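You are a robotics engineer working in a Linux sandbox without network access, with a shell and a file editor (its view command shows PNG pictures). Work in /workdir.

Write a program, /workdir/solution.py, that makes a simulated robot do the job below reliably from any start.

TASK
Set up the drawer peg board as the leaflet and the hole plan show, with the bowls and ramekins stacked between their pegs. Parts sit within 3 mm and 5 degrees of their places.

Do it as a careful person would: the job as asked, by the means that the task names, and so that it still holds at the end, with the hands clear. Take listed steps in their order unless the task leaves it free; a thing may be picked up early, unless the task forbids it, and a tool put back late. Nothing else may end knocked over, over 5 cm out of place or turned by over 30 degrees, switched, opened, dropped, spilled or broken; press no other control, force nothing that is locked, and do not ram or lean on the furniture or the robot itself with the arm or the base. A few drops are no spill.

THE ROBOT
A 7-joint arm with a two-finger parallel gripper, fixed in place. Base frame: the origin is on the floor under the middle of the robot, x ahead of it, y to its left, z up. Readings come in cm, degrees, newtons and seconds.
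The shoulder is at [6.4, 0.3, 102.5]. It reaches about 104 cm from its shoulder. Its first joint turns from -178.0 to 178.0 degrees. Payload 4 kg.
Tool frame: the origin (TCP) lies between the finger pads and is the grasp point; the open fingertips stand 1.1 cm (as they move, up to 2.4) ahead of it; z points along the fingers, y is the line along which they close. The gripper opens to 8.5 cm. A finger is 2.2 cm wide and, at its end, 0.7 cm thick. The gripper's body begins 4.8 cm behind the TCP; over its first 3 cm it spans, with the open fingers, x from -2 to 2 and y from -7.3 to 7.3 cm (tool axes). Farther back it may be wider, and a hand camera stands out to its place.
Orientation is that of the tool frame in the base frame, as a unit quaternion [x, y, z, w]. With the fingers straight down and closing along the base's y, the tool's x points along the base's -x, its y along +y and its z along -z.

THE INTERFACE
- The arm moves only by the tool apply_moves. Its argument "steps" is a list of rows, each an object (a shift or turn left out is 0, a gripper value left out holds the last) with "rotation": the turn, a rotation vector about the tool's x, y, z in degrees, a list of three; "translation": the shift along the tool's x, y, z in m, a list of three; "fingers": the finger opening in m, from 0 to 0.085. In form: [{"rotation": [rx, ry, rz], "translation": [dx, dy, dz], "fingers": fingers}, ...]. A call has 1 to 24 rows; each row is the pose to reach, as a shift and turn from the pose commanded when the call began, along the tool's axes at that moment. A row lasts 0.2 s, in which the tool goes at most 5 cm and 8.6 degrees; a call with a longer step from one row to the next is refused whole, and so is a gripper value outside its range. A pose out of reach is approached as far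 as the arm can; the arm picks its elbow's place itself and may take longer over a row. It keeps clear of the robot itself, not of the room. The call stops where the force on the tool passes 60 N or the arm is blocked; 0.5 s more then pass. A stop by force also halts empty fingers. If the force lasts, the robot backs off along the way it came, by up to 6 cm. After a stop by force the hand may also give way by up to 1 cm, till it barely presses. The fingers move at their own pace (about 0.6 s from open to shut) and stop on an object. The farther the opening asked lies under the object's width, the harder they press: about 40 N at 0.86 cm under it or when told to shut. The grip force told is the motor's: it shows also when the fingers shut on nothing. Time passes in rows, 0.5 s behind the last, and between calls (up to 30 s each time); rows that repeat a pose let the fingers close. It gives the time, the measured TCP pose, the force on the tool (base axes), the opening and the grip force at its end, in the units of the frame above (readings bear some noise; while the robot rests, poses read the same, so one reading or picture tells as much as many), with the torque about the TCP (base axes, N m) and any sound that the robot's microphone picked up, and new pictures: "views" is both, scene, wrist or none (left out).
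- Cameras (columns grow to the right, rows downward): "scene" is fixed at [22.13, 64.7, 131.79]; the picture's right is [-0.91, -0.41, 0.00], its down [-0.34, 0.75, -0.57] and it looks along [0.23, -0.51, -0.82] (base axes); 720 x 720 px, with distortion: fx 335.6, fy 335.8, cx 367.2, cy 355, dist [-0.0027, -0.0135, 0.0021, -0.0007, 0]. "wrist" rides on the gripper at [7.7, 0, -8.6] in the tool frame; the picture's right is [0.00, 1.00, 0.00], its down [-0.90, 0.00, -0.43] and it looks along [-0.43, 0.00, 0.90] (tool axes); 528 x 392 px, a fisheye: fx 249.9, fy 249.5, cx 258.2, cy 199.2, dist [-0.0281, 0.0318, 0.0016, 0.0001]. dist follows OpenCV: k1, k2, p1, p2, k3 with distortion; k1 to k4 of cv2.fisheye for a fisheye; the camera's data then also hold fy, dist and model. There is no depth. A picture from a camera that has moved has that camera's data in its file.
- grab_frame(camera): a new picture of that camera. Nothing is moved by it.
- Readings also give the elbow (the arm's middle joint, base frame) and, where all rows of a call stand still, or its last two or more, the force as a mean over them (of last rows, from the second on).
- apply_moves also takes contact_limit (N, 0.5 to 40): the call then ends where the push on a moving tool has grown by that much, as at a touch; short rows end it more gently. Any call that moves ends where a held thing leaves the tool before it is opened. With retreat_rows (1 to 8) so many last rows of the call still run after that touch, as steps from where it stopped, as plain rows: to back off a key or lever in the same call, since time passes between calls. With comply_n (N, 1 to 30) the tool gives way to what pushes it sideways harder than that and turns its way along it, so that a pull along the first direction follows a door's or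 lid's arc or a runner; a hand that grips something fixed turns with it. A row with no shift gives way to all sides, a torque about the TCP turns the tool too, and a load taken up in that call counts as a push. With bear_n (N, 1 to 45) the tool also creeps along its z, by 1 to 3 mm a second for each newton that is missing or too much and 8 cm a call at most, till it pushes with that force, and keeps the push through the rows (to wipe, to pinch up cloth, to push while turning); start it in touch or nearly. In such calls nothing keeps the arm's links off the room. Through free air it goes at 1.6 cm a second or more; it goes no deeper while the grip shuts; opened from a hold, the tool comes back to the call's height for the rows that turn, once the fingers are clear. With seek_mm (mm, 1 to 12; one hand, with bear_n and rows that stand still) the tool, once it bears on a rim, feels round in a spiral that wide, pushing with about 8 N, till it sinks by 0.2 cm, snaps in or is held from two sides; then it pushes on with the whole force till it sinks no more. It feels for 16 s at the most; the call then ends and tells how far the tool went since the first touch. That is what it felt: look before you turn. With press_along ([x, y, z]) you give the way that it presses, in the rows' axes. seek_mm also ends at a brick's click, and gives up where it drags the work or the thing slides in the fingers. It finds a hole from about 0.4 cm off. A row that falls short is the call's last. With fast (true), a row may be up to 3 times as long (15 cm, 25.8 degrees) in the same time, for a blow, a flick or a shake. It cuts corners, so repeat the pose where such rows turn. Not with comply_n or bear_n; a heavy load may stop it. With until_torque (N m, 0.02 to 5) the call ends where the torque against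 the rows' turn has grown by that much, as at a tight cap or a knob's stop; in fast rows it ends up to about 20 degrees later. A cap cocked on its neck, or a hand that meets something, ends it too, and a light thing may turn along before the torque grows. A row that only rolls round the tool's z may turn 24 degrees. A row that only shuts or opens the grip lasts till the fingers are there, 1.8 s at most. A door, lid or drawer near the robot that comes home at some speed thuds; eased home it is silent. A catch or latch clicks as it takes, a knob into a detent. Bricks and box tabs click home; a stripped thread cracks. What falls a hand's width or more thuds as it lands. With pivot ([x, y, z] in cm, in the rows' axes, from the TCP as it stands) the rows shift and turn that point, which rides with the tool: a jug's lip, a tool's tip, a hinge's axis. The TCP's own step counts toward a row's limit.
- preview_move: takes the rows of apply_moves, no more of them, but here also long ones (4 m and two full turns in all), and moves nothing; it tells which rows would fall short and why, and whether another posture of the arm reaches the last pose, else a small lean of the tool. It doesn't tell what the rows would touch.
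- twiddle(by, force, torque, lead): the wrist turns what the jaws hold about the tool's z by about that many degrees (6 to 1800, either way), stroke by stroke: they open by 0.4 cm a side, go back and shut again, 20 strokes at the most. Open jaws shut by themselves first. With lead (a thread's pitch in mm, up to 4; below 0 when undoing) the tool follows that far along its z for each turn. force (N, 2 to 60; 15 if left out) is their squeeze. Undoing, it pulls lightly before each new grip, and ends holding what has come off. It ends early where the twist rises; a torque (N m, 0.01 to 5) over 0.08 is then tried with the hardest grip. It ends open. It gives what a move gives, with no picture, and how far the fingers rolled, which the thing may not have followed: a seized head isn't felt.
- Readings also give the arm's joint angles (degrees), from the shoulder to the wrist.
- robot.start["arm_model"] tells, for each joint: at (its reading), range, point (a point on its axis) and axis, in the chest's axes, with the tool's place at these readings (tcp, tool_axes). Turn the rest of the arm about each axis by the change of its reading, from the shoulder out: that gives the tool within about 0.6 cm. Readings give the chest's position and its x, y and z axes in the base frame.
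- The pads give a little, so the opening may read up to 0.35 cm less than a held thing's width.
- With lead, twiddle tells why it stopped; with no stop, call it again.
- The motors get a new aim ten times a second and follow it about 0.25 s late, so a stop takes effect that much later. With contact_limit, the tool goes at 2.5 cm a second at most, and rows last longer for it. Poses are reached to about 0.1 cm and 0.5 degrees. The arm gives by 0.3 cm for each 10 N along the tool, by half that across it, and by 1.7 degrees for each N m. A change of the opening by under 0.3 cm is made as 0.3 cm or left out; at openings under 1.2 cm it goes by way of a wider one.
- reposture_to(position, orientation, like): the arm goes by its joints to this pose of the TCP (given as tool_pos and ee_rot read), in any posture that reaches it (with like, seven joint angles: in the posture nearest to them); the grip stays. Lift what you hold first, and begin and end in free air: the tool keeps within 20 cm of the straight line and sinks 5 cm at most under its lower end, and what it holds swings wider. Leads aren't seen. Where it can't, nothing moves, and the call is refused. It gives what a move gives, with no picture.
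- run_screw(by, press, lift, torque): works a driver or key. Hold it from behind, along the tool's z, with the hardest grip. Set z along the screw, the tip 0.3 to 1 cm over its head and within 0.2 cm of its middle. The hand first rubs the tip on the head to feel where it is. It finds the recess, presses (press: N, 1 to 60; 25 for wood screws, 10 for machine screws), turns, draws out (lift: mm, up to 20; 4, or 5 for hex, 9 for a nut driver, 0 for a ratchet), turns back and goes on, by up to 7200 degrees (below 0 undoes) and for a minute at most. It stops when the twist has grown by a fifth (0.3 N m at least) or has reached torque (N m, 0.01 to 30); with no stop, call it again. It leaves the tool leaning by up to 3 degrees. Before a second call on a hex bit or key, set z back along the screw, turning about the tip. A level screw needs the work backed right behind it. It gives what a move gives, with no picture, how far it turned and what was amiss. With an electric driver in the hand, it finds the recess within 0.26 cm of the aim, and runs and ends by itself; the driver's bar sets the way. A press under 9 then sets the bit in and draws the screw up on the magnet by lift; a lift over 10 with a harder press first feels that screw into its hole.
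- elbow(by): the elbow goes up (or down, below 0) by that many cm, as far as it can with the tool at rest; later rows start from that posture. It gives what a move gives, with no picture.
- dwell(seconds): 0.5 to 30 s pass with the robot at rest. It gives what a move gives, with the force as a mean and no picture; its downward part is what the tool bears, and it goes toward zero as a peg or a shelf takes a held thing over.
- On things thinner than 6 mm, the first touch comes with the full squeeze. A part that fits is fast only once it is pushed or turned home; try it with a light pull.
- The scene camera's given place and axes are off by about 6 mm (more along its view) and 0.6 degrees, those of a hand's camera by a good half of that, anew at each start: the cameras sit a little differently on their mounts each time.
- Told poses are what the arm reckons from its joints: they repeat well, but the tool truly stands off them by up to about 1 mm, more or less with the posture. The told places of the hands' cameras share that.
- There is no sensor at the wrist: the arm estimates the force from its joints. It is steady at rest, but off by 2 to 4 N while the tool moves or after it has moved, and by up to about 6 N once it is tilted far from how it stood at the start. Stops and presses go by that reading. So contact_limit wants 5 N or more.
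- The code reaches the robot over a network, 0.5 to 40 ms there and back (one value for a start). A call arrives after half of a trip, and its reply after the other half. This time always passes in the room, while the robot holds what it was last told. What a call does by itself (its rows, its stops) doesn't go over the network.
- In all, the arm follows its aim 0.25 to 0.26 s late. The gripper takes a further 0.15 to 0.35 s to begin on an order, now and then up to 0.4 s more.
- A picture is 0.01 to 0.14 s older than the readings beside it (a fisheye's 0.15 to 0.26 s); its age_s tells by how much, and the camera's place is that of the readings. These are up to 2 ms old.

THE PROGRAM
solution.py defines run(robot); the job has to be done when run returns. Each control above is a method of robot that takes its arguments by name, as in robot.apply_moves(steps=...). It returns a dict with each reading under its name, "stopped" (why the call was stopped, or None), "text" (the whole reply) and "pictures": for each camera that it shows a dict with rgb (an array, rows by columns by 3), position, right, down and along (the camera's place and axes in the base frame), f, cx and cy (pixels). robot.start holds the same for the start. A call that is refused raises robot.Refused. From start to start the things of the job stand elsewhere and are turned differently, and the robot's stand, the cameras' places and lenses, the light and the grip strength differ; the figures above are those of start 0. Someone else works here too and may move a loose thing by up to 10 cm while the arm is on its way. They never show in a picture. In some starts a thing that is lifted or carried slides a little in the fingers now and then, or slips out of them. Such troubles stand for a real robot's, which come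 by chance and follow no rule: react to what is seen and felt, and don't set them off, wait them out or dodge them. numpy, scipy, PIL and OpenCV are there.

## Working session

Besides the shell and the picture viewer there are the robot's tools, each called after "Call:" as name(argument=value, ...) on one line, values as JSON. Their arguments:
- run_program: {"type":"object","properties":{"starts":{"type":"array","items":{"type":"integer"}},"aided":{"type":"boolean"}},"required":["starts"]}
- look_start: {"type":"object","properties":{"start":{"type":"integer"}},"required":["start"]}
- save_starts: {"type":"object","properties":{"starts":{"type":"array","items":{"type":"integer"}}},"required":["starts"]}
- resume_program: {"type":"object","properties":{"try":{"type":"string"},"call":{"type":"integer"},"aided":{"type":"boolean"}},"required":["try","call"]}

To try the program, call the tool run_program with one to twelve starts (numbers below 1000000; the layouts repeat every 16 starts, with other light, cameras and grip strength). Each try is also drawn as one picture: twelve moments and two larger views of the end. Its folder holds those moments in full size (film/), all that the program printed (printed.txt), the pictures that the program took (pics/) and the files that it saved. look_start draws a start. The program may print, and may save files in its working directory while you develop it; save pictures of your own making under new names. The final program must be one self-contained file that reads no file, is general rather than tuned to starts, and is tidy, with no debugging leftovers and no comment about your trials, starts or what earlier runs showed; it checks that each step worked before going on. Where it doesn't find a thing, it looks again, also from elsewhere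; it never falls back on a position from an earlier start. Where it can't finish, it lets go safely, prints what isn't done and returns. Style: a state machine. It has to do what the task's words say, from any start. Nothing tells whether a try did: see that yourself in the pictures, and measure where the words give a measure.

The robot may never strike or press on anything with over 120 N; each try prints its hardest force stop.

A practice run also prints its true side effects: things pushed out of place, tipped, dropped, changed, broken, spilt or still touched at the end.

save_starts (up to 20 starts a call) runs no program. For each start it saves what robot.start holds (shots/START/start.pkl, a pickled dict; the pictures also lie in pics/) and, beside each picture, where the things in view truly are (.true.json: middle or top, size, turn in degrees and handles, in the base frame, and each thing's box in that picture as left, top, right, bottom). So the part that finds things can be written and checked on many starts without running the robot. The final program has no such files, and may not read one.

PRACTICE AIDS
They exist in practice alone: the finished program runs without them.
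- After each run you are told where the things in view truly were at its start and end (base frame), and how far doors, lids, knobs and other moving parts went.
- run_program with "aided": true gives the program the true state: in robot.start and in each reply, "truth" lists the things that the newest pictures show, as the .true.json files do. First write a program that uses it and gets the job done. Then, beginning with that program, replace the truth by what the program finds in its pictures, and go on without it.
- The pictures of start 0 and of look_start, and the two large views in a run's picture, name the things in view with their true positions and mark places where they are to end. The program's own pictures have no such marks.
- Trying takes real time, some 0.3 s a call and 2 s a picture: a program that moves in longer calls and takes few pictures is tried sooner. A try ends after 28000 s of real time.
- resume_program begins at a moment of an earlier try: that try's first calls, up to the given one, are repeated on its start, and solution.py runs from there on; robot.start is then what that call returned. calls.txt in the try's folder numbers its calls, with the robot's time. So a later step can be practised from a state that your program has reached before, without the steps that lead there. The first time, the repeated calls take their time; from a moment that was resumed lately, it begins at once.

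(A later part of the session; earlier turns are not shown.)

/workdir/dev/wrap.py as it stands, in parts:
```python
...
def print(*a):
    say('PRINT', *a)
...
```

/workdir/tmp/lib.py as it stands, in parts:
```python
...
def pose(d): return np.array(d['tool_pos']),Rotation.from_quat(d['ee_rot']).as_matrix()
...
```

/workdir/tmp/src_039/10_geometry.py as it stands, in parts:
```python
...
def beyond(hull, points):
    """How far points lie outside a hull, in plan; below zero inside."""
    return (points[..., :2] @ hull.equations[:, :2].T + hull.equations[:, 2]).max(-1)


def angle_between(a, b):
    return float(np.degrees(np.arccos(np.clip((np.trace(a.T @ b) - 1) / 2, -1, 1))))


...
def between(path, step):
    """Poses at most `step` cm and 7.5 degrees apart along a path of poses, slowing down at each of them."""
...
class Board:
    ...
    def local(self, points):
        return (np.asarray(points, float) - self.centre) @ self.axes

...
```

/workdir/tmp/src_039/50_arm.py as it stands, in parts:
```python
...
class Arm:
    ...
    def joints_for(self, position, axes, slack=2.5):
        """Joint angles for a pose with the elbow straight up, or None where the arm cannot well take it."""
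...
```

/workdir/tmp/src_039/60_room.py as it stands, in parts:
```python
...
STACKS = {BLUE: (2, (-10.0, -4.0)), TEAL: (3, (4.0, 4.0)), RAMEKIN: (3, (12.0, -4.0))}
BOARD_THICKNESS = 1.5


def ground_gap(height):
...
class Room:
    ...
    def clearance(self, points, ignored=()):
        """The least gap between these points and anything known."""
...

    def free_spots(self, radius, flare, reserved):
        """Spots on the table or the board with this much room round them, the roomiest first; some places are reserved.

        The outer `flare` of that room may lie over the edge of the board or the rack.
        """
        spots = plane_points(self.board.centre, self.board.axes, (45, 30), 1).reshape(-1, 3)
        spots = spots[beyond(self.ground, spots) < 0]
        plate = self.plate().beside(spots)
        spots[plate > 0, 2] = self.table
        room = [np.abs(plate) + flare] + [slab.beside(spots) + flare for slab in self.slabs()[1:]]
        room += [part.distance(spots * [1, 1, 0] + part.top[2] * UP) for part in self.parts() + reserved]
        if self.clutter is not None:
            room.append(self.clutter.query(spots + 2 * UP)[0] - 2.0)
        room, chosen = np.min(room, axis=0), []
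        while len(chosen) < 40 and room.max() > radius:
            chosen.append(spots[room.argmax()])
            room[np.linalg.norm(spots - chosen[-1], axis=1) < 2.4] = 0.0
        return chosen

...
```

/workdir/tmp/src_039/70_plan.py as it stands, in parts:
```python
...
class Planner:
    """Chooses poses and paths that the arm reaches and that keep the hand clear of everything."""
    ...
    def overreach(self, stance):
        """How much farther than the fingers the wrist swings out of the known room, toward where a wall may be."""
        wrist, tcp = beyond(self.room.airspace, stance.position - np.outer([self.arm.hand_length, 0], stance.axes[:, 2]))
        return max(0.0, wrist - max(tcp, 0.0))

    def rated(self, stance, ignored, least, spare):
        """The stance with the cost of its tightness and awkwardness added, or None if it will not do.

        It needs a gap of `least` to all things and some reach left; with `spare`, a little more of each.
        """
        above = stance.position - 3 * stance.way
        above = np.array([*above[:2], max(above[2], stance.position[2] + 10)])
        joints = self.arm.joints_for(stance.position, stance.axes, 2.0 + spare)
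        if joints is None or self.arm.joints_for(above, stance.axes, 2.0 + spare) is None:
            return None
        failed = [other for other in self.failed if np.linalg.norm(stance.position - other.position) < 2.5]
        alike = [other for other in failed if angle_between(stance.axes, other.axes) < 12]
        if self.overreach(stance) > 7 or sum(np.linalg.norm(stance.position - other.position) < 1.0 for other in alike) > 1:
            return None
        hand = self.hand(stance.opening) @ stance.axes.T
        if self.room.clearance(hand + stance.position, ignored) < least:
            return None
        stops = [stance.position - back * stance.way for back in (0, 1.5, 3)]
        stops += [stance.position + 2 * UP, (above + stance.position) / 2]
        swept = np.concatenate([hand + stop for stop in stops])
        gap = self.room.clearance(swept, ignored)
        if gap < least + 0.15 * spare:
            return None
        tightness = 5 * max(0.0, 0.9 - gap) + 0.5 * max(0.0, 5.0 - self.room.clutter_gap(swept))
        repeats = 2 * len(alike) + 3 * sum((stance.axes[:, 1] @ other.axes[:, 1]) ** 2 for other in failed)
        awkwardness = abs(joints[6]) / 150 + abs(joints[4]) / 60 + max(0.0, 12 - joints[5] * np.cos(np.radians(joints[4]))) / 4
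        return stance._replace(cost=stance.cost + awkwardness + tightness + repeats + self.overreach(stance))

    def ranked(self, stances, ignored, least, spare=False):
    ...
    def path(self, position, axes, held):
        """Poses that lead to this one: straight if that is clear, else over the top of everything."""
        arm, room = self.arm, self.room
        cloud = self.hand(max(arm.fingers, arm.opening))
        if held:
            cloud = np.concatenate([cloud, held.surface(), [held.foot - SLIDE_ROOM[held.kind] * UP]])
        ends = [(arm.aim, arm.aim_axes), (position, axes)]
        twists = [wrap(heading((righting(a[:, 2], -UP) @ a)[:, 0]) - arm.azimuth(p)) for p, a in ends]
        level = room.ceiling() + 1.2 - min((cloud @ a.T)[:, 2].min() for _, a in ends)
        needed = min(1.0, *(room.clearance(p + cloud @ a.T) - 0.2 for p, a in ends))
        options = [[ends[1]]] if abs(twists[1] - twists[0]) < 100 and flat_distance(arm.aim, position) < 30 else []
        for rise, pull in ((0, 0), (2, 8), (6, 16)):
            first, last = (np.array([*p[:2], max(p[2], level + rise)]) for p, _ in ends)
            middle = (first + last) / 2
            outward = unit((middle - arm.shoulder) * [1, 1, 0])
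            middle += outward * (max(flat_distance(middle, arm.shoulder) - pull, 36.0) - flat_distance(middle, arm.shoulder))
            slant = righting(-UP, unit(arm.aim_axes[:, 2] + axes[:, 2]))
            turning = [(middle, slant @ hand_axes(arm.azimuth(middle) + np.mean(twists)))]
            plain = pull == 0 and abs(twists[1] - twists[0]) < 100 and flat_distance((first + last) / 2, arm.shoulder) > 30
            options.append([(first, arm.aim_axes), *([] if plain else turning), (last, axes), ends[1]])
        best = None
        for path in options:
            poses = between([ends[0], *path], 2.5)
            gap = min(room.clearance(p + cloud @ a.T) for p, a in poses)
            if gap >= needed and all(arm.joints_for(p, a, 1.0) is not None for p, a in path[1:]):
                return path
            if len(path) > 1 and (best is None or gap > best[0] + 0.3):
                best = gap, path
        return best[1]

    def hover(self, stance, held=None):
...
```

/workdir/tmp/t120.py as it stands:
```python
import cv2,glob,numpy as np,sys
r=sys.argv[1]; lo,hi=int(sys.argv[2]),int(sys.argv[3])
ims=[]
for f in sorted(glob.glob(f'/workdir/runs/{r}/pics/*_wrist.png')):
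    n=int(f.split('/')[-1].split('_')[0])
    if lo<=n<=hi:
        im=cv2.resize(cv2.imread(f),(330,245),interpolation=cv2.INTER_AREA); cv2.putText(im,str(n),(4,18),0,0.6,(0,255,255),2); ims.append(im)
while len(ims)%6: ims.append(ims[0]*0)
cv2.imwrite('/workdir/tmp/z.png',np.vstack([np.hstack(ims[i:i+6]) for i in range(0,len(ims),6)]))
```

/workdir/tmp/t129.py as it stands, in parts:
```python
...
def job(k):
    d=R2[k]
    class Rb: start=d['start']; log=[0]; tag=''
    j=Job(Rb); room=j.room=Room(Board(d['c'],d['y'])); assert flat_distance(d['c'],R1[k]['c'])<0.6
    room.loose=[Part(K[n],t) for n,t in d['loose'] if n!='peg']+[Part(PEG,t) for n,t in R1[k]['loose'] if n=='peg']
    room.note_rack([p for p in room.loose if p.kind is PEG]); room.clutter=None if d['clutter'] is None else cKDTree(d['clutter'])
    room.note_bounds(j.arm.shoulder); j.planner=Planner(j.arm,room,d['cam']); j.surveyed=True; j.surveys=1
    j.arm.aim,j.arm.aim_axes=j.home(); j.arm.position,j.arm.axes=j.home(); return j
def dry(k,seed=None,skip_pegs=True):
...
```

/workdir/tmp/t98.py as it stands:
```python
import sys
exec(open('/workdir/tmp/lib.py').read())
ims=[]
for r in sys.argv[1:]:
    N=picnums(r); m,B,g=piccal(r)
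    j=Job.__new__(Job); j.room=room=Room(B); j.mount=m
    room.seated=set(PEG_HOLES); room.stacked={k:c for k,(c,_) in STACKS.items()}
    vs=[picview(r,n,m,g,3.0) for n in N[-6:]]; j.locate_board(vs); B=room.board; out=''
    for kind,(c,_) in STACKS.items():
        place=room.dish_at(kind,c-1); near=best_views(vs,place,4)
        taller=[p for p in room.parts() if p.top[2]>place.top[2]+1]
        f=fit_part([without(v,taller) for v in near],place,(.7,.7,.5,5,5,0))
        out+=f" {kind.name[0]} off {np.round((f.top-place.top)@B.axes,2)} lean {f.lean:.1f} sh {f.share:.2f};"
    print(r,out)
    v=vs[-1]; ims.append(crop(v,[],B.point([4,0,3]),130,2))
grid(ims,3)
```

```bash
cd /workdir; cp -r src tmp/src_040; python3 - <<'E'
p='src/70_plan.py'; s=open(p).read()
def sub(old,new):
    global s
    assert s.count(old)==1,old; s=s.replace(old,new)
sub("""        return stance._replace(cost=stance.cost + awkwardness + tightness + repeats + self.overreach(stance))
""","""        daring = self.overreach(stance) + 4 * self.room.protrusion(swept)
        return stance._replace(cost=stance.cost + awkwardness + tightness + repeats + daring)
""")
sub("""        best = None
        for path in options:
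            poses = between([ends[0], *path], 2.5)
            gap = min(room.clearance(p + cloud @ a.T) for p, a in poses)
            if gap >= needed and all(arm.joints_for(p, a, 1.0) is not None for p, a in path[1:]):
                return path
            if len(path) > 1 and (best is None or gap > best[0] + 0.3):
                best = gap, path
        return best[1]
""","""        allowed = 1.0 + max(room.protrusion(p + cloud @ a.T) for p, a in ends)
        best, clear = None, []
        for path in options:
            clouds = [p + cloud @ a.T for p, a in between([ends[0], *path], 2.5)]
            gap = min(map(room.clearance, clouds))
            if gap >= needed and all(arm.joints_for(p, a, 1.0) is not None for p, a in path[1:]):
                clear.append((max(map(room.protrusion, clouds)), path))
                if clear[-1][0] <= allowed:
                    return path
            if len(path) > 1 and (best is None or gap > best[0] + 0.3):
                best = gap, path
        return min(clear, key=lambda option: round(option[0]), default=best)[1]
""")
open(p,'w').write(s)
p='src/60_room.py'; s=open(p).read()
sub("""    def free_spots(self""",'''    def protrusion(self, points):
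        """How far these points stand out of the known room, by more than the berth that things are given."""
        return 0.0 if self.airspace is None else max(0.0, float(beyond(self.airspace, points).max()) - BERTH)

    def free_spots(self''')
sub("BOARD_THICKNESS = 1.5\n","BOARD_THICKNESS = 1.5\nBERTH = 7.0\n")
open(p,'w').write(s)
E
(python3 tmp/t129.py "range(0,8)" - 1 > tmp/a.txt 2>&1 &  python3 tmp/t129.py "range(8,16)" - 1 > tmp/b.txt 2>&1; wait); cat tmp/a.txt tmp/b.txt
```

```text
0 None min   9.5 b0 b1 t0 t1 t2 r0 r1 r2 7s
0 1 min  10.0 b0 b1 t0 t1 t2(pre) t2 r0 r1 r2 7s
1 None min   3.7 b0 b1 t0 t1 t2 r0 r1 r2 7s
1 1 min  -0.4 b0 b1 t0 t1 t2(pre) t2 r0 r1(pre) r1:-0.4/((-0.4), (6.8))p0 r2 8s
2 None min   2.8 b0 b1 t0 t1 t2 r0 r1 r2p15 4s
2 1 min   2.8 b0 b1 t0 t1(pre) t1 t2(pre) t2 r0 r1(pre) r1 r2p15 6s
3 None min   7.0 b0 b1 t0 t1 t2 r0 r1 r2p20 4s
3 1 min   7.0 b0 b1 t0 t1 t2(pre) t2 r0 r1 r2p20 4s
4 None min   3.1 b0 b1 t0 t1 t2 r0 r1p5 r2p30 3s
4 1 min   0.4 b0 b1 t0 t1(pre) t1 t2 r0(pre) r0 r1(pre):0.4/()p0 r1:0.4/((0.4), (6.3))p0 r2p30 5s
5 None min   2.0 b0 b1 t0 t1 t2 r0 r1:2.0/((2.0), (9.2))p0 r2 6s
5 1 min   0.4 b0 b1 t0 t1(pre) t1 t2(pre) t2 r0 r1(pre):2.0/()p0 r1:0.4/((0.6), (6.4))p0 r2 9s
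6 None min   5.4 b0 b1 t0 t1 t2 r0 r1 r2p15 10s
6 1 min   0.1 b0 b1 t0 t1 t2(pre) t2 r0(pre) r0 r1(pre):0.8/()p0 r1:0.1/((0.1), (6.4))p0 r2p15 14s
7 None min   3.6 b0 b1 t0 t1 t2 r0 r1p10 r2p30 5s
7 1 min   1.0 b0 b1 t0 t1(pre) t1 t2 r0(pre) r0:1.0/((1.0), (6.7))p0 r1p10 r2p30 6s
8 None min   7.0 b0 b1 t0 t1 t2 r0 r1 r2p20 7s
8 1 min   7.0 b0 b1 t0 t1 t2(pre) t2 r0 r1 r2p20 7s
9 None min   2.3 b0 b1 t0 t1 t2 r0 r1:2.3/((2.3), (9.5))p0 r2p20 5s
9 1 min   1.9 b0 b1 t0 t1 t2(pre) t2 r0 r1(pre):2.3/()p0 r1:1.9/((2.6), (8.5))p0 r2p20 4s
10 None min   1.9 b0 b1 t0 t1 t2 r0:1.9/((1.9), (9.1))p0 r1 r2 7s
10 1 min   0.8 b0 b1 t0 t1(pre) t1 t2 r0(pre):1.9/()p0 r0:1.9/((81.3), (88.4))p0 r1(pre):1.2/()p0 r1:0.8/((0.8), (6.7))p0 r2 9s
11 None min   2.9 b0 b1 t0 t1 t2 r0 r1(relay)p20 r1 r2p30 19s
11 1 min   2.6 b0 b1 t0 t1 t2(pre) t2 r0(pre) r0 r1(relay)p20 r1 r2p30 15s
12 None min   7.2 b0 b1 t0 t1 t2 r0 r1 r2 9s
12 1 min   7.2 b0 b1 t0 t1(pre) t1 t2 r0 r1 r2 9s
13 None min   2.1 b0 b1 t0 t1 t2 r0 r1:2.1/((2.1), (9.2))p0 r2p15 4s
13 1 min   1.6 b0 b1 t0 t1(pre) t1 t2 r0 r1(pre):2.1/()p0 r1:1.6/((2.4), (8.3))p0 r2p15 5s
14 None min   4.0 b0 b1 t0 t1 t2 r0 r1 r2p15 4s
14 1 min  -0.3 b0 b1 t0 t1 t2(pre) t2 r0(pre) r0:-0.3/((-0.3), (6.9))p0 r1 r2p15 4s
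15 None min   3.6 b0 b1 t0 t1 t2 r0 r1 r2p25 3s
15 1 min   3.2 b0 b1 t0 t1(pre) t1 t2 r0 r1(pre) r1 r2p25 4s
```

```bash
cd /workdir; cat > tmp/t130.py <<'E'
import sys
src=open('/workdir/tmp/t129.py').read().split("if __name__")[0]
exec(src)
oldpath=Planner.path; rec=[]
def path(self,p,a,held):
    r=oldpath(self,p,a,held); rec.append((np.round(p,1),a,[x for x,_ in r],held and held.kind.name[0],len(r))); return r
Planner.path=path
for k in eval(sys.argv[1]):
    outs=[]
    for BERTH in (99.0,7.0):
        rec.clear(); L=dry(k,None,False); outs.append((list(rec),L))
    (A,LA),(B,LB)=outs; msg=[]
    room=job(k).room
    if len(A)!=len(B): msg.append(f'len {len(A)} {len(B)}')
    prev=True
    for i,(a,b) in enumerate(zip(A,B)):
        same=np.linalg.norm(a[0]-b[0])<0.3 and angle_between(a[1],b[1])<2
        if not same: msg.append(f"{i}:{a[3] or '-'} pose@{np.round(room.board.local(a[0])[:2]).astype(int).tolist()} {angle_between(a[1],b[1]):.0f}")
        elif prev and (a[4]!=b[4] or max(np.linalg.norm(x-y) for x,y in zip(a[2],b[2]))>0.3): msg.append(f"{i}:{a[3] or '-'} PATH@{np.round(room.board.local(a[0])[:2]).astype(int).tolist()} {a[4]}->{b[4]}")
        prev=same
    print(k,len(A),[l[0] for l in LB if l[0]!='ok'],' | '.join(msg),flush=True)
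E
(python3 tmp/t130.py "range(0,8)" > tmp/a.txt 2>&1 &  python3 tmp/t130.py "range(8,16)" > tmp/b.txt 2>&1; wait); cat tmp/a.txt tmp/b.txt
```

```text
   setback  ('peg', 'A8') -> SURVEY call 0
   setback  ('peg', 'A8') -> SURVEY call 0
0 16 ['FAIL'] 
   setback  ('peg', 'E5') -> SURVEY call 0
   setback  ('peg', 'E5') -> SURVEY call 0
1 12 ['FAIL'] 
2 56 [] 13:p pose@[0, 8] 15 | 15:p pose@[8, 8] 15 | 28:- pose@[-31, 2] 96 | 29:b pose@[-16, -4] 66 | 44:- pose@[-40, -8] 120 | 48:- pose@[38, -14] 60 | 52:- pose@[-40, 11] 10 | 53:r pose@[12, -4] 10
3 56 [] 52:- pose@[-38, -14] 15 | 53:r pose@[12, -4] 15
4 56 [] 44:- pose@[41, -17] 30 | 48:- pose@[-31, -21] 5 | 49:r pose@[12, -4] 90
5 56 [] 44:- pose@[-35, -20] 30 | 48:- pose@[41, -11] 30 | 52:- pose@[-42, -3] 30
6 56 [] 13:p pose@[0, 8] 30 | 44:- pose@[38, -13] 30 | 48:- pose@[-32, -20] 30 | 52:- pose@[-40, 7] 5 | 53:r pose@[12, -4] 5
7 56 [] 44:- pose@[40, -17] 30
8 56 [] 13:p pose@[0, 8] 30 | 15:p pose@[8, 8] 15 | 44:- pose@[-36, -14] 90 | 48:- pose@[38, -14] 30 | 52:- pose@[-37, 10] 5 | 53:r pose@[12, -4] 5
9 56 [] 48:- pose@[42, -20] 30
10 56 [] 13:p pose@[0, 8] 30 | 44:- pose@[41, -16] 30 | 48:- pose@[-38, -18] 30 | 52:- pose@[-38, -2] 60
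11 58 ['relay'] 44:- pose@[39, -20] 30
12 56 [] 13:p pose@[0, 8] 15 | 15:p pose@[8, 8] 30 | 44:- pose@[37, -10] 60 | 48:- pose@[-38, -16] 120 | 52:- pose@[-39, -4] 120
13 56 [] 13:p pose@[0, 8] 15 | 44:- pose@[-39, -16] 120 | 48:- pose@[41, -16] 30 | 52:- pose@[-42, 7] 32 | 53:r pose@[12, -4] 10
14 56 [] 13:p pose@[0, 8] 30 | 15:p pose@[8, 8] 30 | 44:- pose@[42, -8] 90 | 48:- pose@[-37, -14] 120 | 52:- pose@[-40, 0] 60 | 53:r pose@[12, -4] 5
15 56 [] 48:- pose@[39, -17] 30
```

```bash
cd /workdir; sed -i 's/4 \* self.room.protrusion(swept)/2.5 * self.room.protrusion(swept)/' src/70_plan.py; (python3 tmp/t129.py "range(0,8)" - 1 2 > tmp/a.txt 2>&1 &  python3 tmp/t129.py "range(8,16)" - 1 2 > tmp/b.txt 2>&1; wait); cat tmp/a.txt tmp/b.txt
```

```text
0 None min   9.5 b0 b1 t0 t1 t2 r0 r1 r2 7s
0 1 min  10.0 b0 b1 t0 t1 t2(pre) t2 r0 r1 r2 7s
0 2 min  10.1 b0 b1 t0 t1 t2(pre) t2 r0 r1 r2 6s
1 None min   3.7 b0 b1 t0 t1 t2 r0 r1 r2 7s
1 1 min  -0.4 b0 b1 t0 t1 t2(pre) t2 r0 r1(pre) r1:-0.4/((-0.4), (6.8))p0 r2 7s
1 2 min   0.7 b0 b1 t0 t1 t2(pre) t2 r0 r1(pre) r1:0.7/((0.7), (7.9))p0 r2 7s
2 None min   2.8 b0 b1 t0 t1 t2 r0 r1 r2p15 7s
2 1 min   2.8 b0 b1 t0 t1(pre) t1 t2(pre) t2 r0 r1(pre) r1 r2p15 8s
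2 2 min   2.8 b0 b1 t0 t1(pre) t1 t2 r0 r1(pre) r1 r2p15 7s
3 None min   7.0 b0 b1 t0 t1 t2 r0 r1 r2p20 4s
3 1 min   7.0 b0 b1 t0 t1 t2(pre) t2 r0 r1 r2p20 5s
3 2 min   7.0 b0 b1 t0 t1 t2(pre) t2 r0 r1 r2p20 4s
4 None min   3.1 b0 b1 t0 t1 t2 r0 r1 r2p30 4s
4 1 min   0.3 b0 b1 t0 t1(pre) t1 t2 r0(pre) r0 r1(pre):0.3/()p0 r1:0.3/((0.3), (6.3))p0 r2p30 5s
4 2 min   2.9 b0 b1 t0 t1(pre) t1 t2 r0(pre) r0 r1 r2p30 4s
5 None min   2.0 b0 b1 t0 t1 t2 r0 r1:2.0/((2.0), (9.2))p0 r2 5s
5 1 min   0.4 b0 b1 t0 t1(pre) t1 t2(pre) t2 r0 r1(pre):2.0/()p0 r1:0.4/((0.6), (6.4))p0 r2 6s
5 2 min   1.6 b0 b1 t0 t1(pre) t1 t2(pre) t2 r0 r1(pre):2.0/()p0 r1:1.6/((1.6), (8.8))p0 r2 6s
6 None min   5.4 b0 b1 t0 t1 t2 r0 r1 r2p15 6s
6 1 min   0.1 b0 b1 t0 t1 t2(pre) t2 r0(pre) r0 r1(pre):0.8/()p0 r1:0.1/((0.1), (6.4))p0 r2p15 8s
6 2 min   4.1 b0 b1 t0 t1 t2(pre) t2 r0(pre) r0 r1(pre) r1 r2p15 9s
7 None min   3.6 b0 b1 t0 t1 t2 r0 r1p10 r2p30 4s
7 1 min   0.7 b0 b1 t0 t1(pre) t1 t2 r0(pre) r0:0.7/((0.7), (6.7))p0 r1p10 r2p30 4s
7 2 min   3.3 b0 b1 t0 t1(pre) t1 t2 r0(pre) r0 r1p10 r2p30 4s
8 None min   7.0 b0 b1 t0 t1 t2 r0 r1 r2p15 7s
8 1 min   7.0 b0 b1 t0 t1 t2(pre) t2 r0 r1 r2p15 7s
8 2 min   7.0 b0 b1 t0 t1 t2(pre) t2 r0 r1 r2p15 7s
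9 None min   2.3 b0 b1 t0 t1 t2 r0 r1:2.3/((2.3), (9.5))p0 r2p20 5s
9 1 min   1.9 b0 b1 t0 t1 t2(pre) t2 r0 r1(pre):2.3/()p0 r1:1.9/((2.6), (8.5))p0 r2p20 6s
9 2 min   2.0 b0 b1 t0 t1 t2(pre) t2 r0 r1(pre):2.3/()p0 r1:2.0/((2.9), (8.8))p0 r2p20 6s
10 None min   1.9 b0 b1 t0 t1 t2 r0:1.9/((1.9), (9.1))p0 r1 r2 11s
10 1 min   0.8 b0 b1 t0 t1(pre) t1 t2 r0(pre):1.9/()p0 r0:1.9/((81.3), (88.4))p0 r1(pre):1.2/()p0 r1:0.8/((0.8), (6.7))p0 r2 13s
10 2 min   0.7 b0 b1 t0 t1(pre) t1 t2 r0(pre):1.9/()p0 r0:1.9/((81.3), (88.4))p0 r1(pre):1.6/()p0 r1:0.7/((0.7), (6.7))p0 r2 12s
11 None min   2.9 b0 b1 t0 t1 t2 r0 r1(relay)p20 r1 r2p30 15s
11 1 min   2.6 b0 b1 t0 t1 t2(pre) t2 r0(pre) r0 r1(relay)p20 r1 r2p30 13s
11 2 min   2.6 b0 b1 t0 t1 t2(pre) t2 r0(pre) r0 r1(relay)p20 r1 r2p30 13s
12 None min   5.9 b0 b1 t0 t1 t2 r0 r1 r2 8s
12 1 min   5.9 b0 b1 t0 t1(pre) t1 t2 r0 r1 r2 11s
12 2 min   5.9 b0 b1 t0 t1(pre) t1 t2 r0 r1 r2 9s
13 None min   2.1 b0 b1 t0 t1 t2 r0 r1:2.1/((2.1), (9.2))p0 r2p15 4s
13 1 min   1.6 b0 b1 t0 t1(pre) t1 t2 r0 r1(pre):2.1/()p0 r1:1.6/((2.4), (8.3))p0 r2p15 6s
13 2 min   1.7 b0 b1 t0 t1(pre) t1 t2(pre) t2 r0 r1(pre):2.1/()p0 r1:1.7/((2.5), (8.6))p0 r2p15 5s
14 None min   2.8 b0 b1 t0 t1 t2 r0 r1 r2p15 5s
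14 1 min  -0.3 b0 b1 t0 t1 t2(pre) t2 r0(pre) r0:-0.3/((-0.3), (6.9))p0 r1 r2p15 7s
14 2 min  -0.7 b0 b1 t0 t1 t2(pre) t2 r0(pre) r0 r1(pre) r1:-0.7/((-0.7), (6.4))p0 r2p15 5s
15 None min   3.6 b0 b1 t0 t1 t2 r0 r1 r2p25 3s
15 1 min   3.2 b0 b1 t0 t1(pre) t1 t2 r0 r1(pre) r1 r2p25 4s
15 2 min   3.3 b0 b1 t0 t1(pre) t1 t2(pre) t2 r0 r1(pre) r1 r2p25 4s
```

```bash
cd /workdir; ./final.sh; cp solution.py tmp/final_041.py; rm -rf tmp/src_041; cp -r src tmp/src_041; diff tmp/final_040.py solution.py; python3 -c "import solution"
```

```text
once: []
attrs never read: set()
lines 2164 long 0 max 128 dbg []
1035a1036
> BERTH = 7.0
1160a1162,1165
>     def protrusion(self, points):
>         """How far these points stand out of the known room, by more than the berth that things are given."""
>         return 0.0 if self.airspace is None else max(0.0, float(beyond(self.airspace, points).max()) - BERTH)
> 
1303c1308,1309
<         return stance._replace(cost=stance.cost + awkwardness + tightness + repeats + self.overreach(stance))
---
>         daring = self.overreach(stance) + 2.5 * self.room.protrusion(swept)
>         return stance._replace(cost=stance.cost + awkwardness + tightness + repeats + daring)
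1453c1459,1460
<         best = None
---
>         allowed = 1.0 + max(room.protrusion(p + cloud @ a.T) for p, a in ends)
>         best, clear = None, []
1455,1456c1462,1463
<             poses = between([ends[0], *path], 2.5)
<             gap = min(room.clearance(p + cloud @ a.T) for p, a in poses)
---
>             clouds = [p + cloud @ a.T for p, a in between([ends[0], *path], 2.5)]
>             gap = min(map(room.clearance, clouds))
1458c1465,1467
<                 return path
---
>                 clear.append((max(map(room.protrusion, clouds)), path))
>                 if clear[-1][0] <= allowed:
>                     return path
1461c1470
<         return best[1]
---
>         return min(clear, key=lambda option: round(option[0]), default=best)[1]
```

Call:
run_program(starts=[402,421,425,426,429])

```text
start 402: the program ran to its end; ended at 1117 s after 615 calls; force stops 0; side effects: none; picture: runs/041_start402/film.png
truly, at the start (base frame, cm): drawer peg board middle [47.7, 31.4, 74.7], turned -44.0 degrees; drawer peg middle [14.9, 36.4, 78.9], turned -42.0 degrees; drawer peg middle [18.0, 33.6, 78.9], turned -42.0 degrees; drawer peg middle [21.1, 30.7, 78.9], turned -42.0 degrees; drawer peg middle [24.2, 27.9, 78.9], turned -42.0 degrees; drawer peg middle [27.3, 25.1, 78.9], turned -42.0 degrees; drawer peg middle [30.4, 22.3, 78.9], turned -42.0 degrees; drawer peg middle [33.5, 19.4, 78.9], turned -42.0 degrees; drawer peg middle [36.6, 16.6, 78.9], turned -42.0 degrees; drawer peg middle [39.7, 13.8, 78.9], turned -42.0 degrees; drawer peg middle [42.8, 11.0, 78.9], turned -42.0 degrees; drawer peg middle [46.0, 8.1, 78.9], turned -42.0 degrees; drawer peg middle [49.1, 5.3, 78.9], turned -42.0 degrees; blue dessert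 bowl middle [23.3, 47.2, 76.6], turned -54.0 degrees; blue dessert bowl middle [34.2, 57.3, 76.6], turned 41.0 degrees; teal dip bowl middle [60.5, 8.8, 76.0], turned -45.0 degrees
truly, at the end (base frame, cm): drawer peg board middle [47.7, 31.4, 74.7], turned -44.0 degrees; drawer peg middle [56.6, 23.3, 79.0], turned -133.0 degrees; drawer peg middle [56.7, 17.7, 79.0], turned -127.0 degrees; drawer peg middle [36.4, 42.6, 79.0], turned -105.0 degrees; drawer peg middle [30.8, 36.9, 79.0], turned -98.0 degrees; drawer peg middle [50.9, 23.2, 79.0], turned -61.0 degrees; drawer peg middle [45.0, 34.4, 79.0], turned 20.0 degrees; drawer peg middle [39.5, 28.5, 79.0], turned 31.0 degrees; drawer peg middle [48.0, 31.6, 79.0], turned -55.0 degrees; drawer peg middle [53.4, 37.4, 79.0], turned -49.0 degrees; drawer peg middle [53.7, 26.1, 79.0], turned 2.0 degrees; drawer peg middle [59.3, 31.8, 79.0], turned -9.0 degrees; drawer peg middle [51.0, 17.5, 79.0], turned -34.0 degrees; blue dessert bowl middle [38.0, 35.6, 78.1], turned -63.0 degrees; blue dessert bowl middle [37.9, 35.7, 79.2], turned 143.0 degrees; teal dip bowl middle [53.5, 31.7, 77.5], turned 134.0 degrees
The peg board is set up.

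start 421: the program ran to its end; ended at 869 s after 493 calls; force stops 0; side effects: none; picture: runs/041_start421/film.png
truly, at the start (base frame, cm): drawer peg board middle [39.6, 38.5, 74.7], turned -48.0 degrees; drawer peg middle [9.0, 46.8, 78.9], turned -45.0 degrees; drawer peg middle [12.0, 43.8, 78.9], turned -45.0 degrees; drawer peg middle [14.9, 40.8, 78.9], turned -45.0 degrees; drawer peg middle [17.9, 37.9, 78.9], turned -45.0 degrees; drawer peg middle [20.9, 34.9, 78.9], turned -45.0 degrees; drawer peg middle [23.8, 31.9, 78.9], turned -45.0 degrees; drawer peg middle [26.8, 28.9, 78.9], turned -45.0 degrees; drawer peg middle [29.7, 25.9, 78.9], turned -45.0 degrees; drawer peg middle [32.7, 23.0, 78.9], turned -45.0 degrees; drawer peg middle [35.7, 20.0, 78.9], turned -45.0 degrees; drawer peg middle [38.6, 17.0, 78.9], turned -45.0 degrees; drawer peg middle [41.6, 14.0, 78.9], turned -45.0 degrees; blue dessert bowl middle [15.6, 55.3, 76.6], turned -46.0 degrees; blue dessert bowl middle [25.7, 65.2, 76.6], turned -50.0 degrees; teal dip bowl middle [52.7, 15.0, 76.0], turned -46.0 degrees
truly, at the end (base frame, cm): drawer peg board middle [39.6, 38.5, 74.7], turned -48.0 degrees; drawer peg middle [47.7, 29.8, 79.0], turned -31.0 degrees; drawer peg middle [47.4, 24.1, 79.0], turned -131.0 degrees; drawer peg middle [29.2, 50.7, 79.0], turned -82.0 degrees; drawer peg middle [23.2, 45.4, 79.0], turned -77.0 degrees; drawer peg middle [42.0, 30.0, 79.0], turned -71.0 degrees; drawer peg middle [31.1, 36.4, 79.0], turned -110.0 degrees; drawer peg middle [37.1, 41.7, 79.0], turned -103.0 degrees; drawer peg middle [39.7, 38.7, 79.0], turned 83.0 degrees; drawer peg middle [45.0, 32.7, 79.0], turned 15.0 degrees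; drawer peg middle [45.8, 44.0, 79.0], turned 21.0 degrees; drawer peg middle [51.1, 38.1, 79.0], turned 28.0 degrees; drawer peg middle [41.7, 24.4, 79.0], turned -26.0 degrees; blue dessert bowl middle [30.1, 43.4, 78.1], turned 80.0 degrees; blue dessert bowl middle [30.2, 43.5, 79.2], turned -141.0 degrees; teal dip bowl middle [45.4, 38.4, 77.5], turned 173.0 degrees
The peg board is set up.

start 425: the program ran to its end; ended at 874 s after 483 calls; force stops 0; side effects: none; picture: runs/041_start425/film.png
truly, at the start (base frame, cm): drawer peg board middle [50.8, 46.2, 74.7], turned -43.0 degrees; drawer peg middle [24.8, 41.9, 78.9], turned -41.0 degrees; drawer peg middle [28.0, 39.1, 78.9], turned -41.0 degrees; drawer peg middle [31.2, 36.4, 78.9], turned -41.0 degrees; drawer peg middle [34.3, 33.6, 78.9], turned -41.0 degrees; drawer peg middle [37.5, 30.9, 78.9], turned -41.0 degrees; drawer peg middle [40.7, 28.2, 78.9], turned -41.0 degrees; drawer peg middle [43.9, 25.4, 78.9], turned -41.0 degrees; drawer peg middle [47.1, 22.7, 78.9], turned -41.0 degrees; drawer peg middle [50.3, 19.9, 78.9], turned -41.0 degrees; drawer peg middle [53.5, 17.2, 78.9], turned -41.0 degrees; drawer peg middle [56.6, 14.5, 78.9], turned -41.0 degrees; drawer peg middle [59.8, 11.7, 78.9], turned -41.0 degrees; blue dessert bowl middle [25.5, 58.7, 76.6], turned -45.0 degrees; blue dessert bowl middle [37.8, 72.0, 76.6], turned -47.0 degrees; teal dip bowl middle [64.8, 20.6, 76.0], turned -47.0 degrees
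truly, at the end (base frame, cm): drawer peg board middle [50.9, 46.2, 74.7], turned -43.0 degrees; drawer peg middle [33.9, 51.4, 79.0], turned -105.0 degrees; drawer peg middle [39.3, 57.3, 79.0], turned -99.0 degrees; drawer peg middle [56.5, 52.3, 79.0], turned -50.0 degrees; drawer peg middle [42.6, 43.3, 79.0], turned 16.0 degrees; drawer peg middle [48.1, 49.1, 79.0], turned 21.0 degrees; drawer peg middle [51.0, 46.4, 79.0], turned -33.0 degrees; drawer peg middle [56.9, 41.0, 79.0], turned 17.0 degrees; drawer peg middle [62.3, 46.8, 79.0], turned 37.0 degrees; drawer peg middle [54.4, 32.4, 79.0], turned -3.0 degrees; drawer peg middle [54.2, 38.1, 79.0], turned 1.0 degrees; drawer peg middle [60.1, 32.6, 79.0], turned 5.0 degrees; drawer peg middle [59.9, 38.2, 79.0], turned -66.0 degrees; blue dessert bowl middle [41.0, 50.4, 78.1], turned -24.0 degrees; blue dessert bowl middle [41.0, 50.2, 79.2], turned -156.0 degrees; teal dip bowl middle [56.7, 46.7, 77.5], turned 26.0 degrees
The peg board is set up.

start 426: the program ran to its end; ended at 929 s after 507 calls; force stops 0; side effects: none; picture: runs/041_start426/film.png
truly, at the start (base frame, cm): drawer peg board middle [57.8, 5.6, 74.7], turned -89.0 degrees; drawer peg middle [36.4, 32.9, 78.9], turned -90.0 degrees; drawer peg middle [36.4, 28.7, 78.9], turned -90.0 degrees; drawer peg middle [36.4, 24.5, 78.9], turned -90.0 degrees; drawer peg middle [36.4, 20.3, 78.9], turned -90.0 degrees; drawer peg middle [36.4, 16.1, 78.9], turned -90.0 degrees; drawer peg middle [36.5, 11.9, 78.9], turned -90.0 degrees; drawer peg middle [36.5, 7.7, 78.9], turned -90.0 degrees; drawer peg middle [36.5, 3.5, 78.9], turned -90.0 degrees; drawer peg middle [36.5, -0.7, 78.9], turned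 -90.0 degrees; drawer peg middle [36.6, -4.9, 78.9], turned -90.0 degrees; drawer peg middle [36.6, -9.1, 78.9], turned -90.0 degrees; drawer peg middle [36.6, -13.3, 78.9], turned -90.0 degrees; blue dessert bowl middle [47.2, 32.3, 76.6], turned -84.0 degrees; blue dessert bowl middle [67.1, 35.4, 76.6], turned -91.0 degrees; teal dip bowl middle [47.8, -20.2, 76.0], turned -86.0 degrees
truly, at the end (base frame, cm): drawer peg board middle [57.8, 5.6, 74.7], turned -89.0 degrees; drawer peg middle [58.3, -6.5, 79.0], turned 163.0 degrees; drawer peg middle [54.3, -10.5, 79.0], turned -178.0 degrees; drawer peg middle [58.0, 21.6, 79.0], turned -143.0 degrees; drawer peg middle [50.0, 21.5, 79.0], turned -124.0 degrees; drawer peg middle [54.2, -2.5, 79.0], turned -118.0 degrees; drawer peg middle [58.1, 9.6, 79.0], turned -126.0 degrees; drawer peg middle [50.1, 9.4, 79.0], turned -149.0 degrees; drawer peg middle [58.1, 5.5, 79.0], turned -97.0 degrees; drawer peg middle [58.1, -2.4, 79.0], turned -28.0 degrees; drawer peg middle [66.1, 5.6, 79.0], turned 9.0 degrees; drawer peg middle [66.2, -2.3, 79.0], turned -44.0 degrees; drawer peg middle [50.2, -6.5, 79.0], turned -81.0 degrees; blue dessert bowl middle [54.1, 15.6, 78.1], turned 103.0 degrees; blue dessert bowl middle [54.0, 15.5, 79.2], turned 178.0 degrees; teal dip bowl middle [62.2, 1.6, 77.5], turned 89.0 degrees
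The peg board is set up.

start 429: the program ran to its end; ended at 924 s after 528 calls; force stops 0; side effects: none; picture: runs/041_start429/film.png
truly, at the start (base frame, cm): drawer peg board middle [47.4, 34.7, 74.7], turned -42.0 degrees; drawer peg middle [17.4, 34.9, 78.9], turned -42.0 degrees; drawer peg middle [20.5, 32.1, 78.9], turned -42.0 degrees; drawer peg middle [23.6, 29.3, 78.9], turned -42.0 degrees; drawer peg middle [26.7, 26.5, 78.9], turned -42.0 degrees; drawer peg middle [29.8, 23.7, 78.9], turned -42.0 degrees; drawer peg middle [33.0, 20.9, 78.9], turned -42.0 degrees; drawer peg middle [36.1, 18.0, 78.9], turned -42.0 degrees; drawer peg middle [39.2, 15.2, 78.9], turned -42.0 degrees; drawer peg middle [42.3, 12.4, 78.9], turned -42.0 degrees; drawer peg middle [45.4, 9.6, 78.9], turned -42.0 degrees; drawer peg middle [48.5, 6.8, 78.9], turned -42.0 degrees; drawer peg middle [51.7, 4.0, 78.9], turned -42.0 degrees; blue dessert bowl middle [21.9, 48.1, 76.6], turned -45.0 degrees; blue dessert bowl middle [32.5, 58.7, 76.6], turned -45.0 degrees; teal dip bowl middle [60.7, 10.1, 76.0], turned -36.0 degrees
truly, at the end (base frame, cm): drawer peg board middle [47.4, 34.7, 74.7], turned -42.0 degrees; drawer peg middle [56.5, 26.9, 79.0], turned -127.0 degrees; drawer peg middle [35.7, 45.7, 79.0], turned -62.0 degrees; drawer peg middle [30.3, 39.7, 79.0], turned -99.0 degrees; drawer peg middle [52.9, 40.9, 79.0], turned -83.0 degrees; drawer peg middle [39.3, 31.7, 79.0], turned 20.0 degrees; drawer peg middle [44.6, 37.6, 79.0], turned 27.0 degrees; drawer peg middle [47.6, 34.9, 79.0], turned -26.0 degrees; drawer peg middle [53.5, 29.6, 79.0], turned -4.0 degrees; drawer peg middle [58.9, 35.5, 79.0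], turned -8.0 degrees; drawer peg middle [51.2, 21.0, 79.0], turned 7.0 degrees; drawer peg middle [50.9, 26.6, 79.0], turned 11.0 degrees; drawer peg middle [56.8, 21.3, 79.0], turned -30.0 degrees; blue dessert bowl middle [37.4, 38.6, 78.1], turned 156.0 degrees; blue dessert bowl middle [37.4, 38.7, 79.2], turned -107.0 degrees; teal dip bowl middle [53.3, 35.3, 77.5], turned 133.0 degrees
The peg board is set up.
```

```bash
cd /workdir; python3 tmp/t98.py 041_start402 041_start421 041_start425 041_start426 041_start429; cp tmp/z.png tmp/z1.png; python3 tmp/t120.py 041_start402 400 640; grep -c reposture runs/041_start*/calls.txt runs/040_start*/calls.txt runs/039_start*/calls.txt
```

```text
cal misfit 0.17954407462034397
041_start402  b off [-0.1   0.03 -0.02] lean 0.6 sh 1.00; t off [0.01 0.03 0.07] lean 1.0 sh 1.00; r off [-0.01 -0.02  0.  ] lean 1.2 sh 0.81;
cal misfit 0.17564741047440297
041_start421  b off [ 0.1   0.01 -0.01] lean 0.4 sh 1.00; t off [ 0.03 -0.04  0.08] lean 1.2 sh 1.00; r off [ 0.1  -0.09  0.  ] lean 0.9 sh 0.87;
cal misfit 0.182030269942419
041_start425  b off [ 0.06 -0.   -0.  ] lean 0.3 sh 1.00; t off [ 0.03 -0.08  0.01] lean 0.7 sh 1.00; r off [-0.14  0.03 -0.01] lean 2.3 sh 0.74;
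cal misfit 0.19393339412010566
041_start426  b off [ 0.09 -0.07  0.03] lean 0.8 sh 1.00; t off [0.08 0.01 0.03] lean 0.7 sh 1.00; r off [-0.01  0.07 -0.03] lean 1.8 sh 0.84;
cal misfit 0.21825197743268065
041_start429  b off [-0.06  0.02 -0.01] lean 0.2 sh 1.00; t off [-0.    0.1   0.06] lean 0.9 sh 0.98; r off [ 0.03 -0.01 -0.01] lean 2.0 sh 0.93;
runs/041_start402/calls.txt:4
runs/041_start421/calls.txt:2
runs/041_start425/calls.txt:1
runs/041_start426/calls.txt:2
runs/041_start429/calls.txt:1
runs/040_start401/calls.txt:2
runs/040_start402/calls.txt:5
runs/040_start403/calls.txt:2
runs/040_start404/calls.txt:1
runs/040_start411/calls.txt:1
runs/039_start406/calls.txt:2
runs/039_start407/calls.txt:1
runs/039_start408/calls.txt:1
runs/039_start411/calls.txt:1
runs/039_start412/calls.txt:1
```

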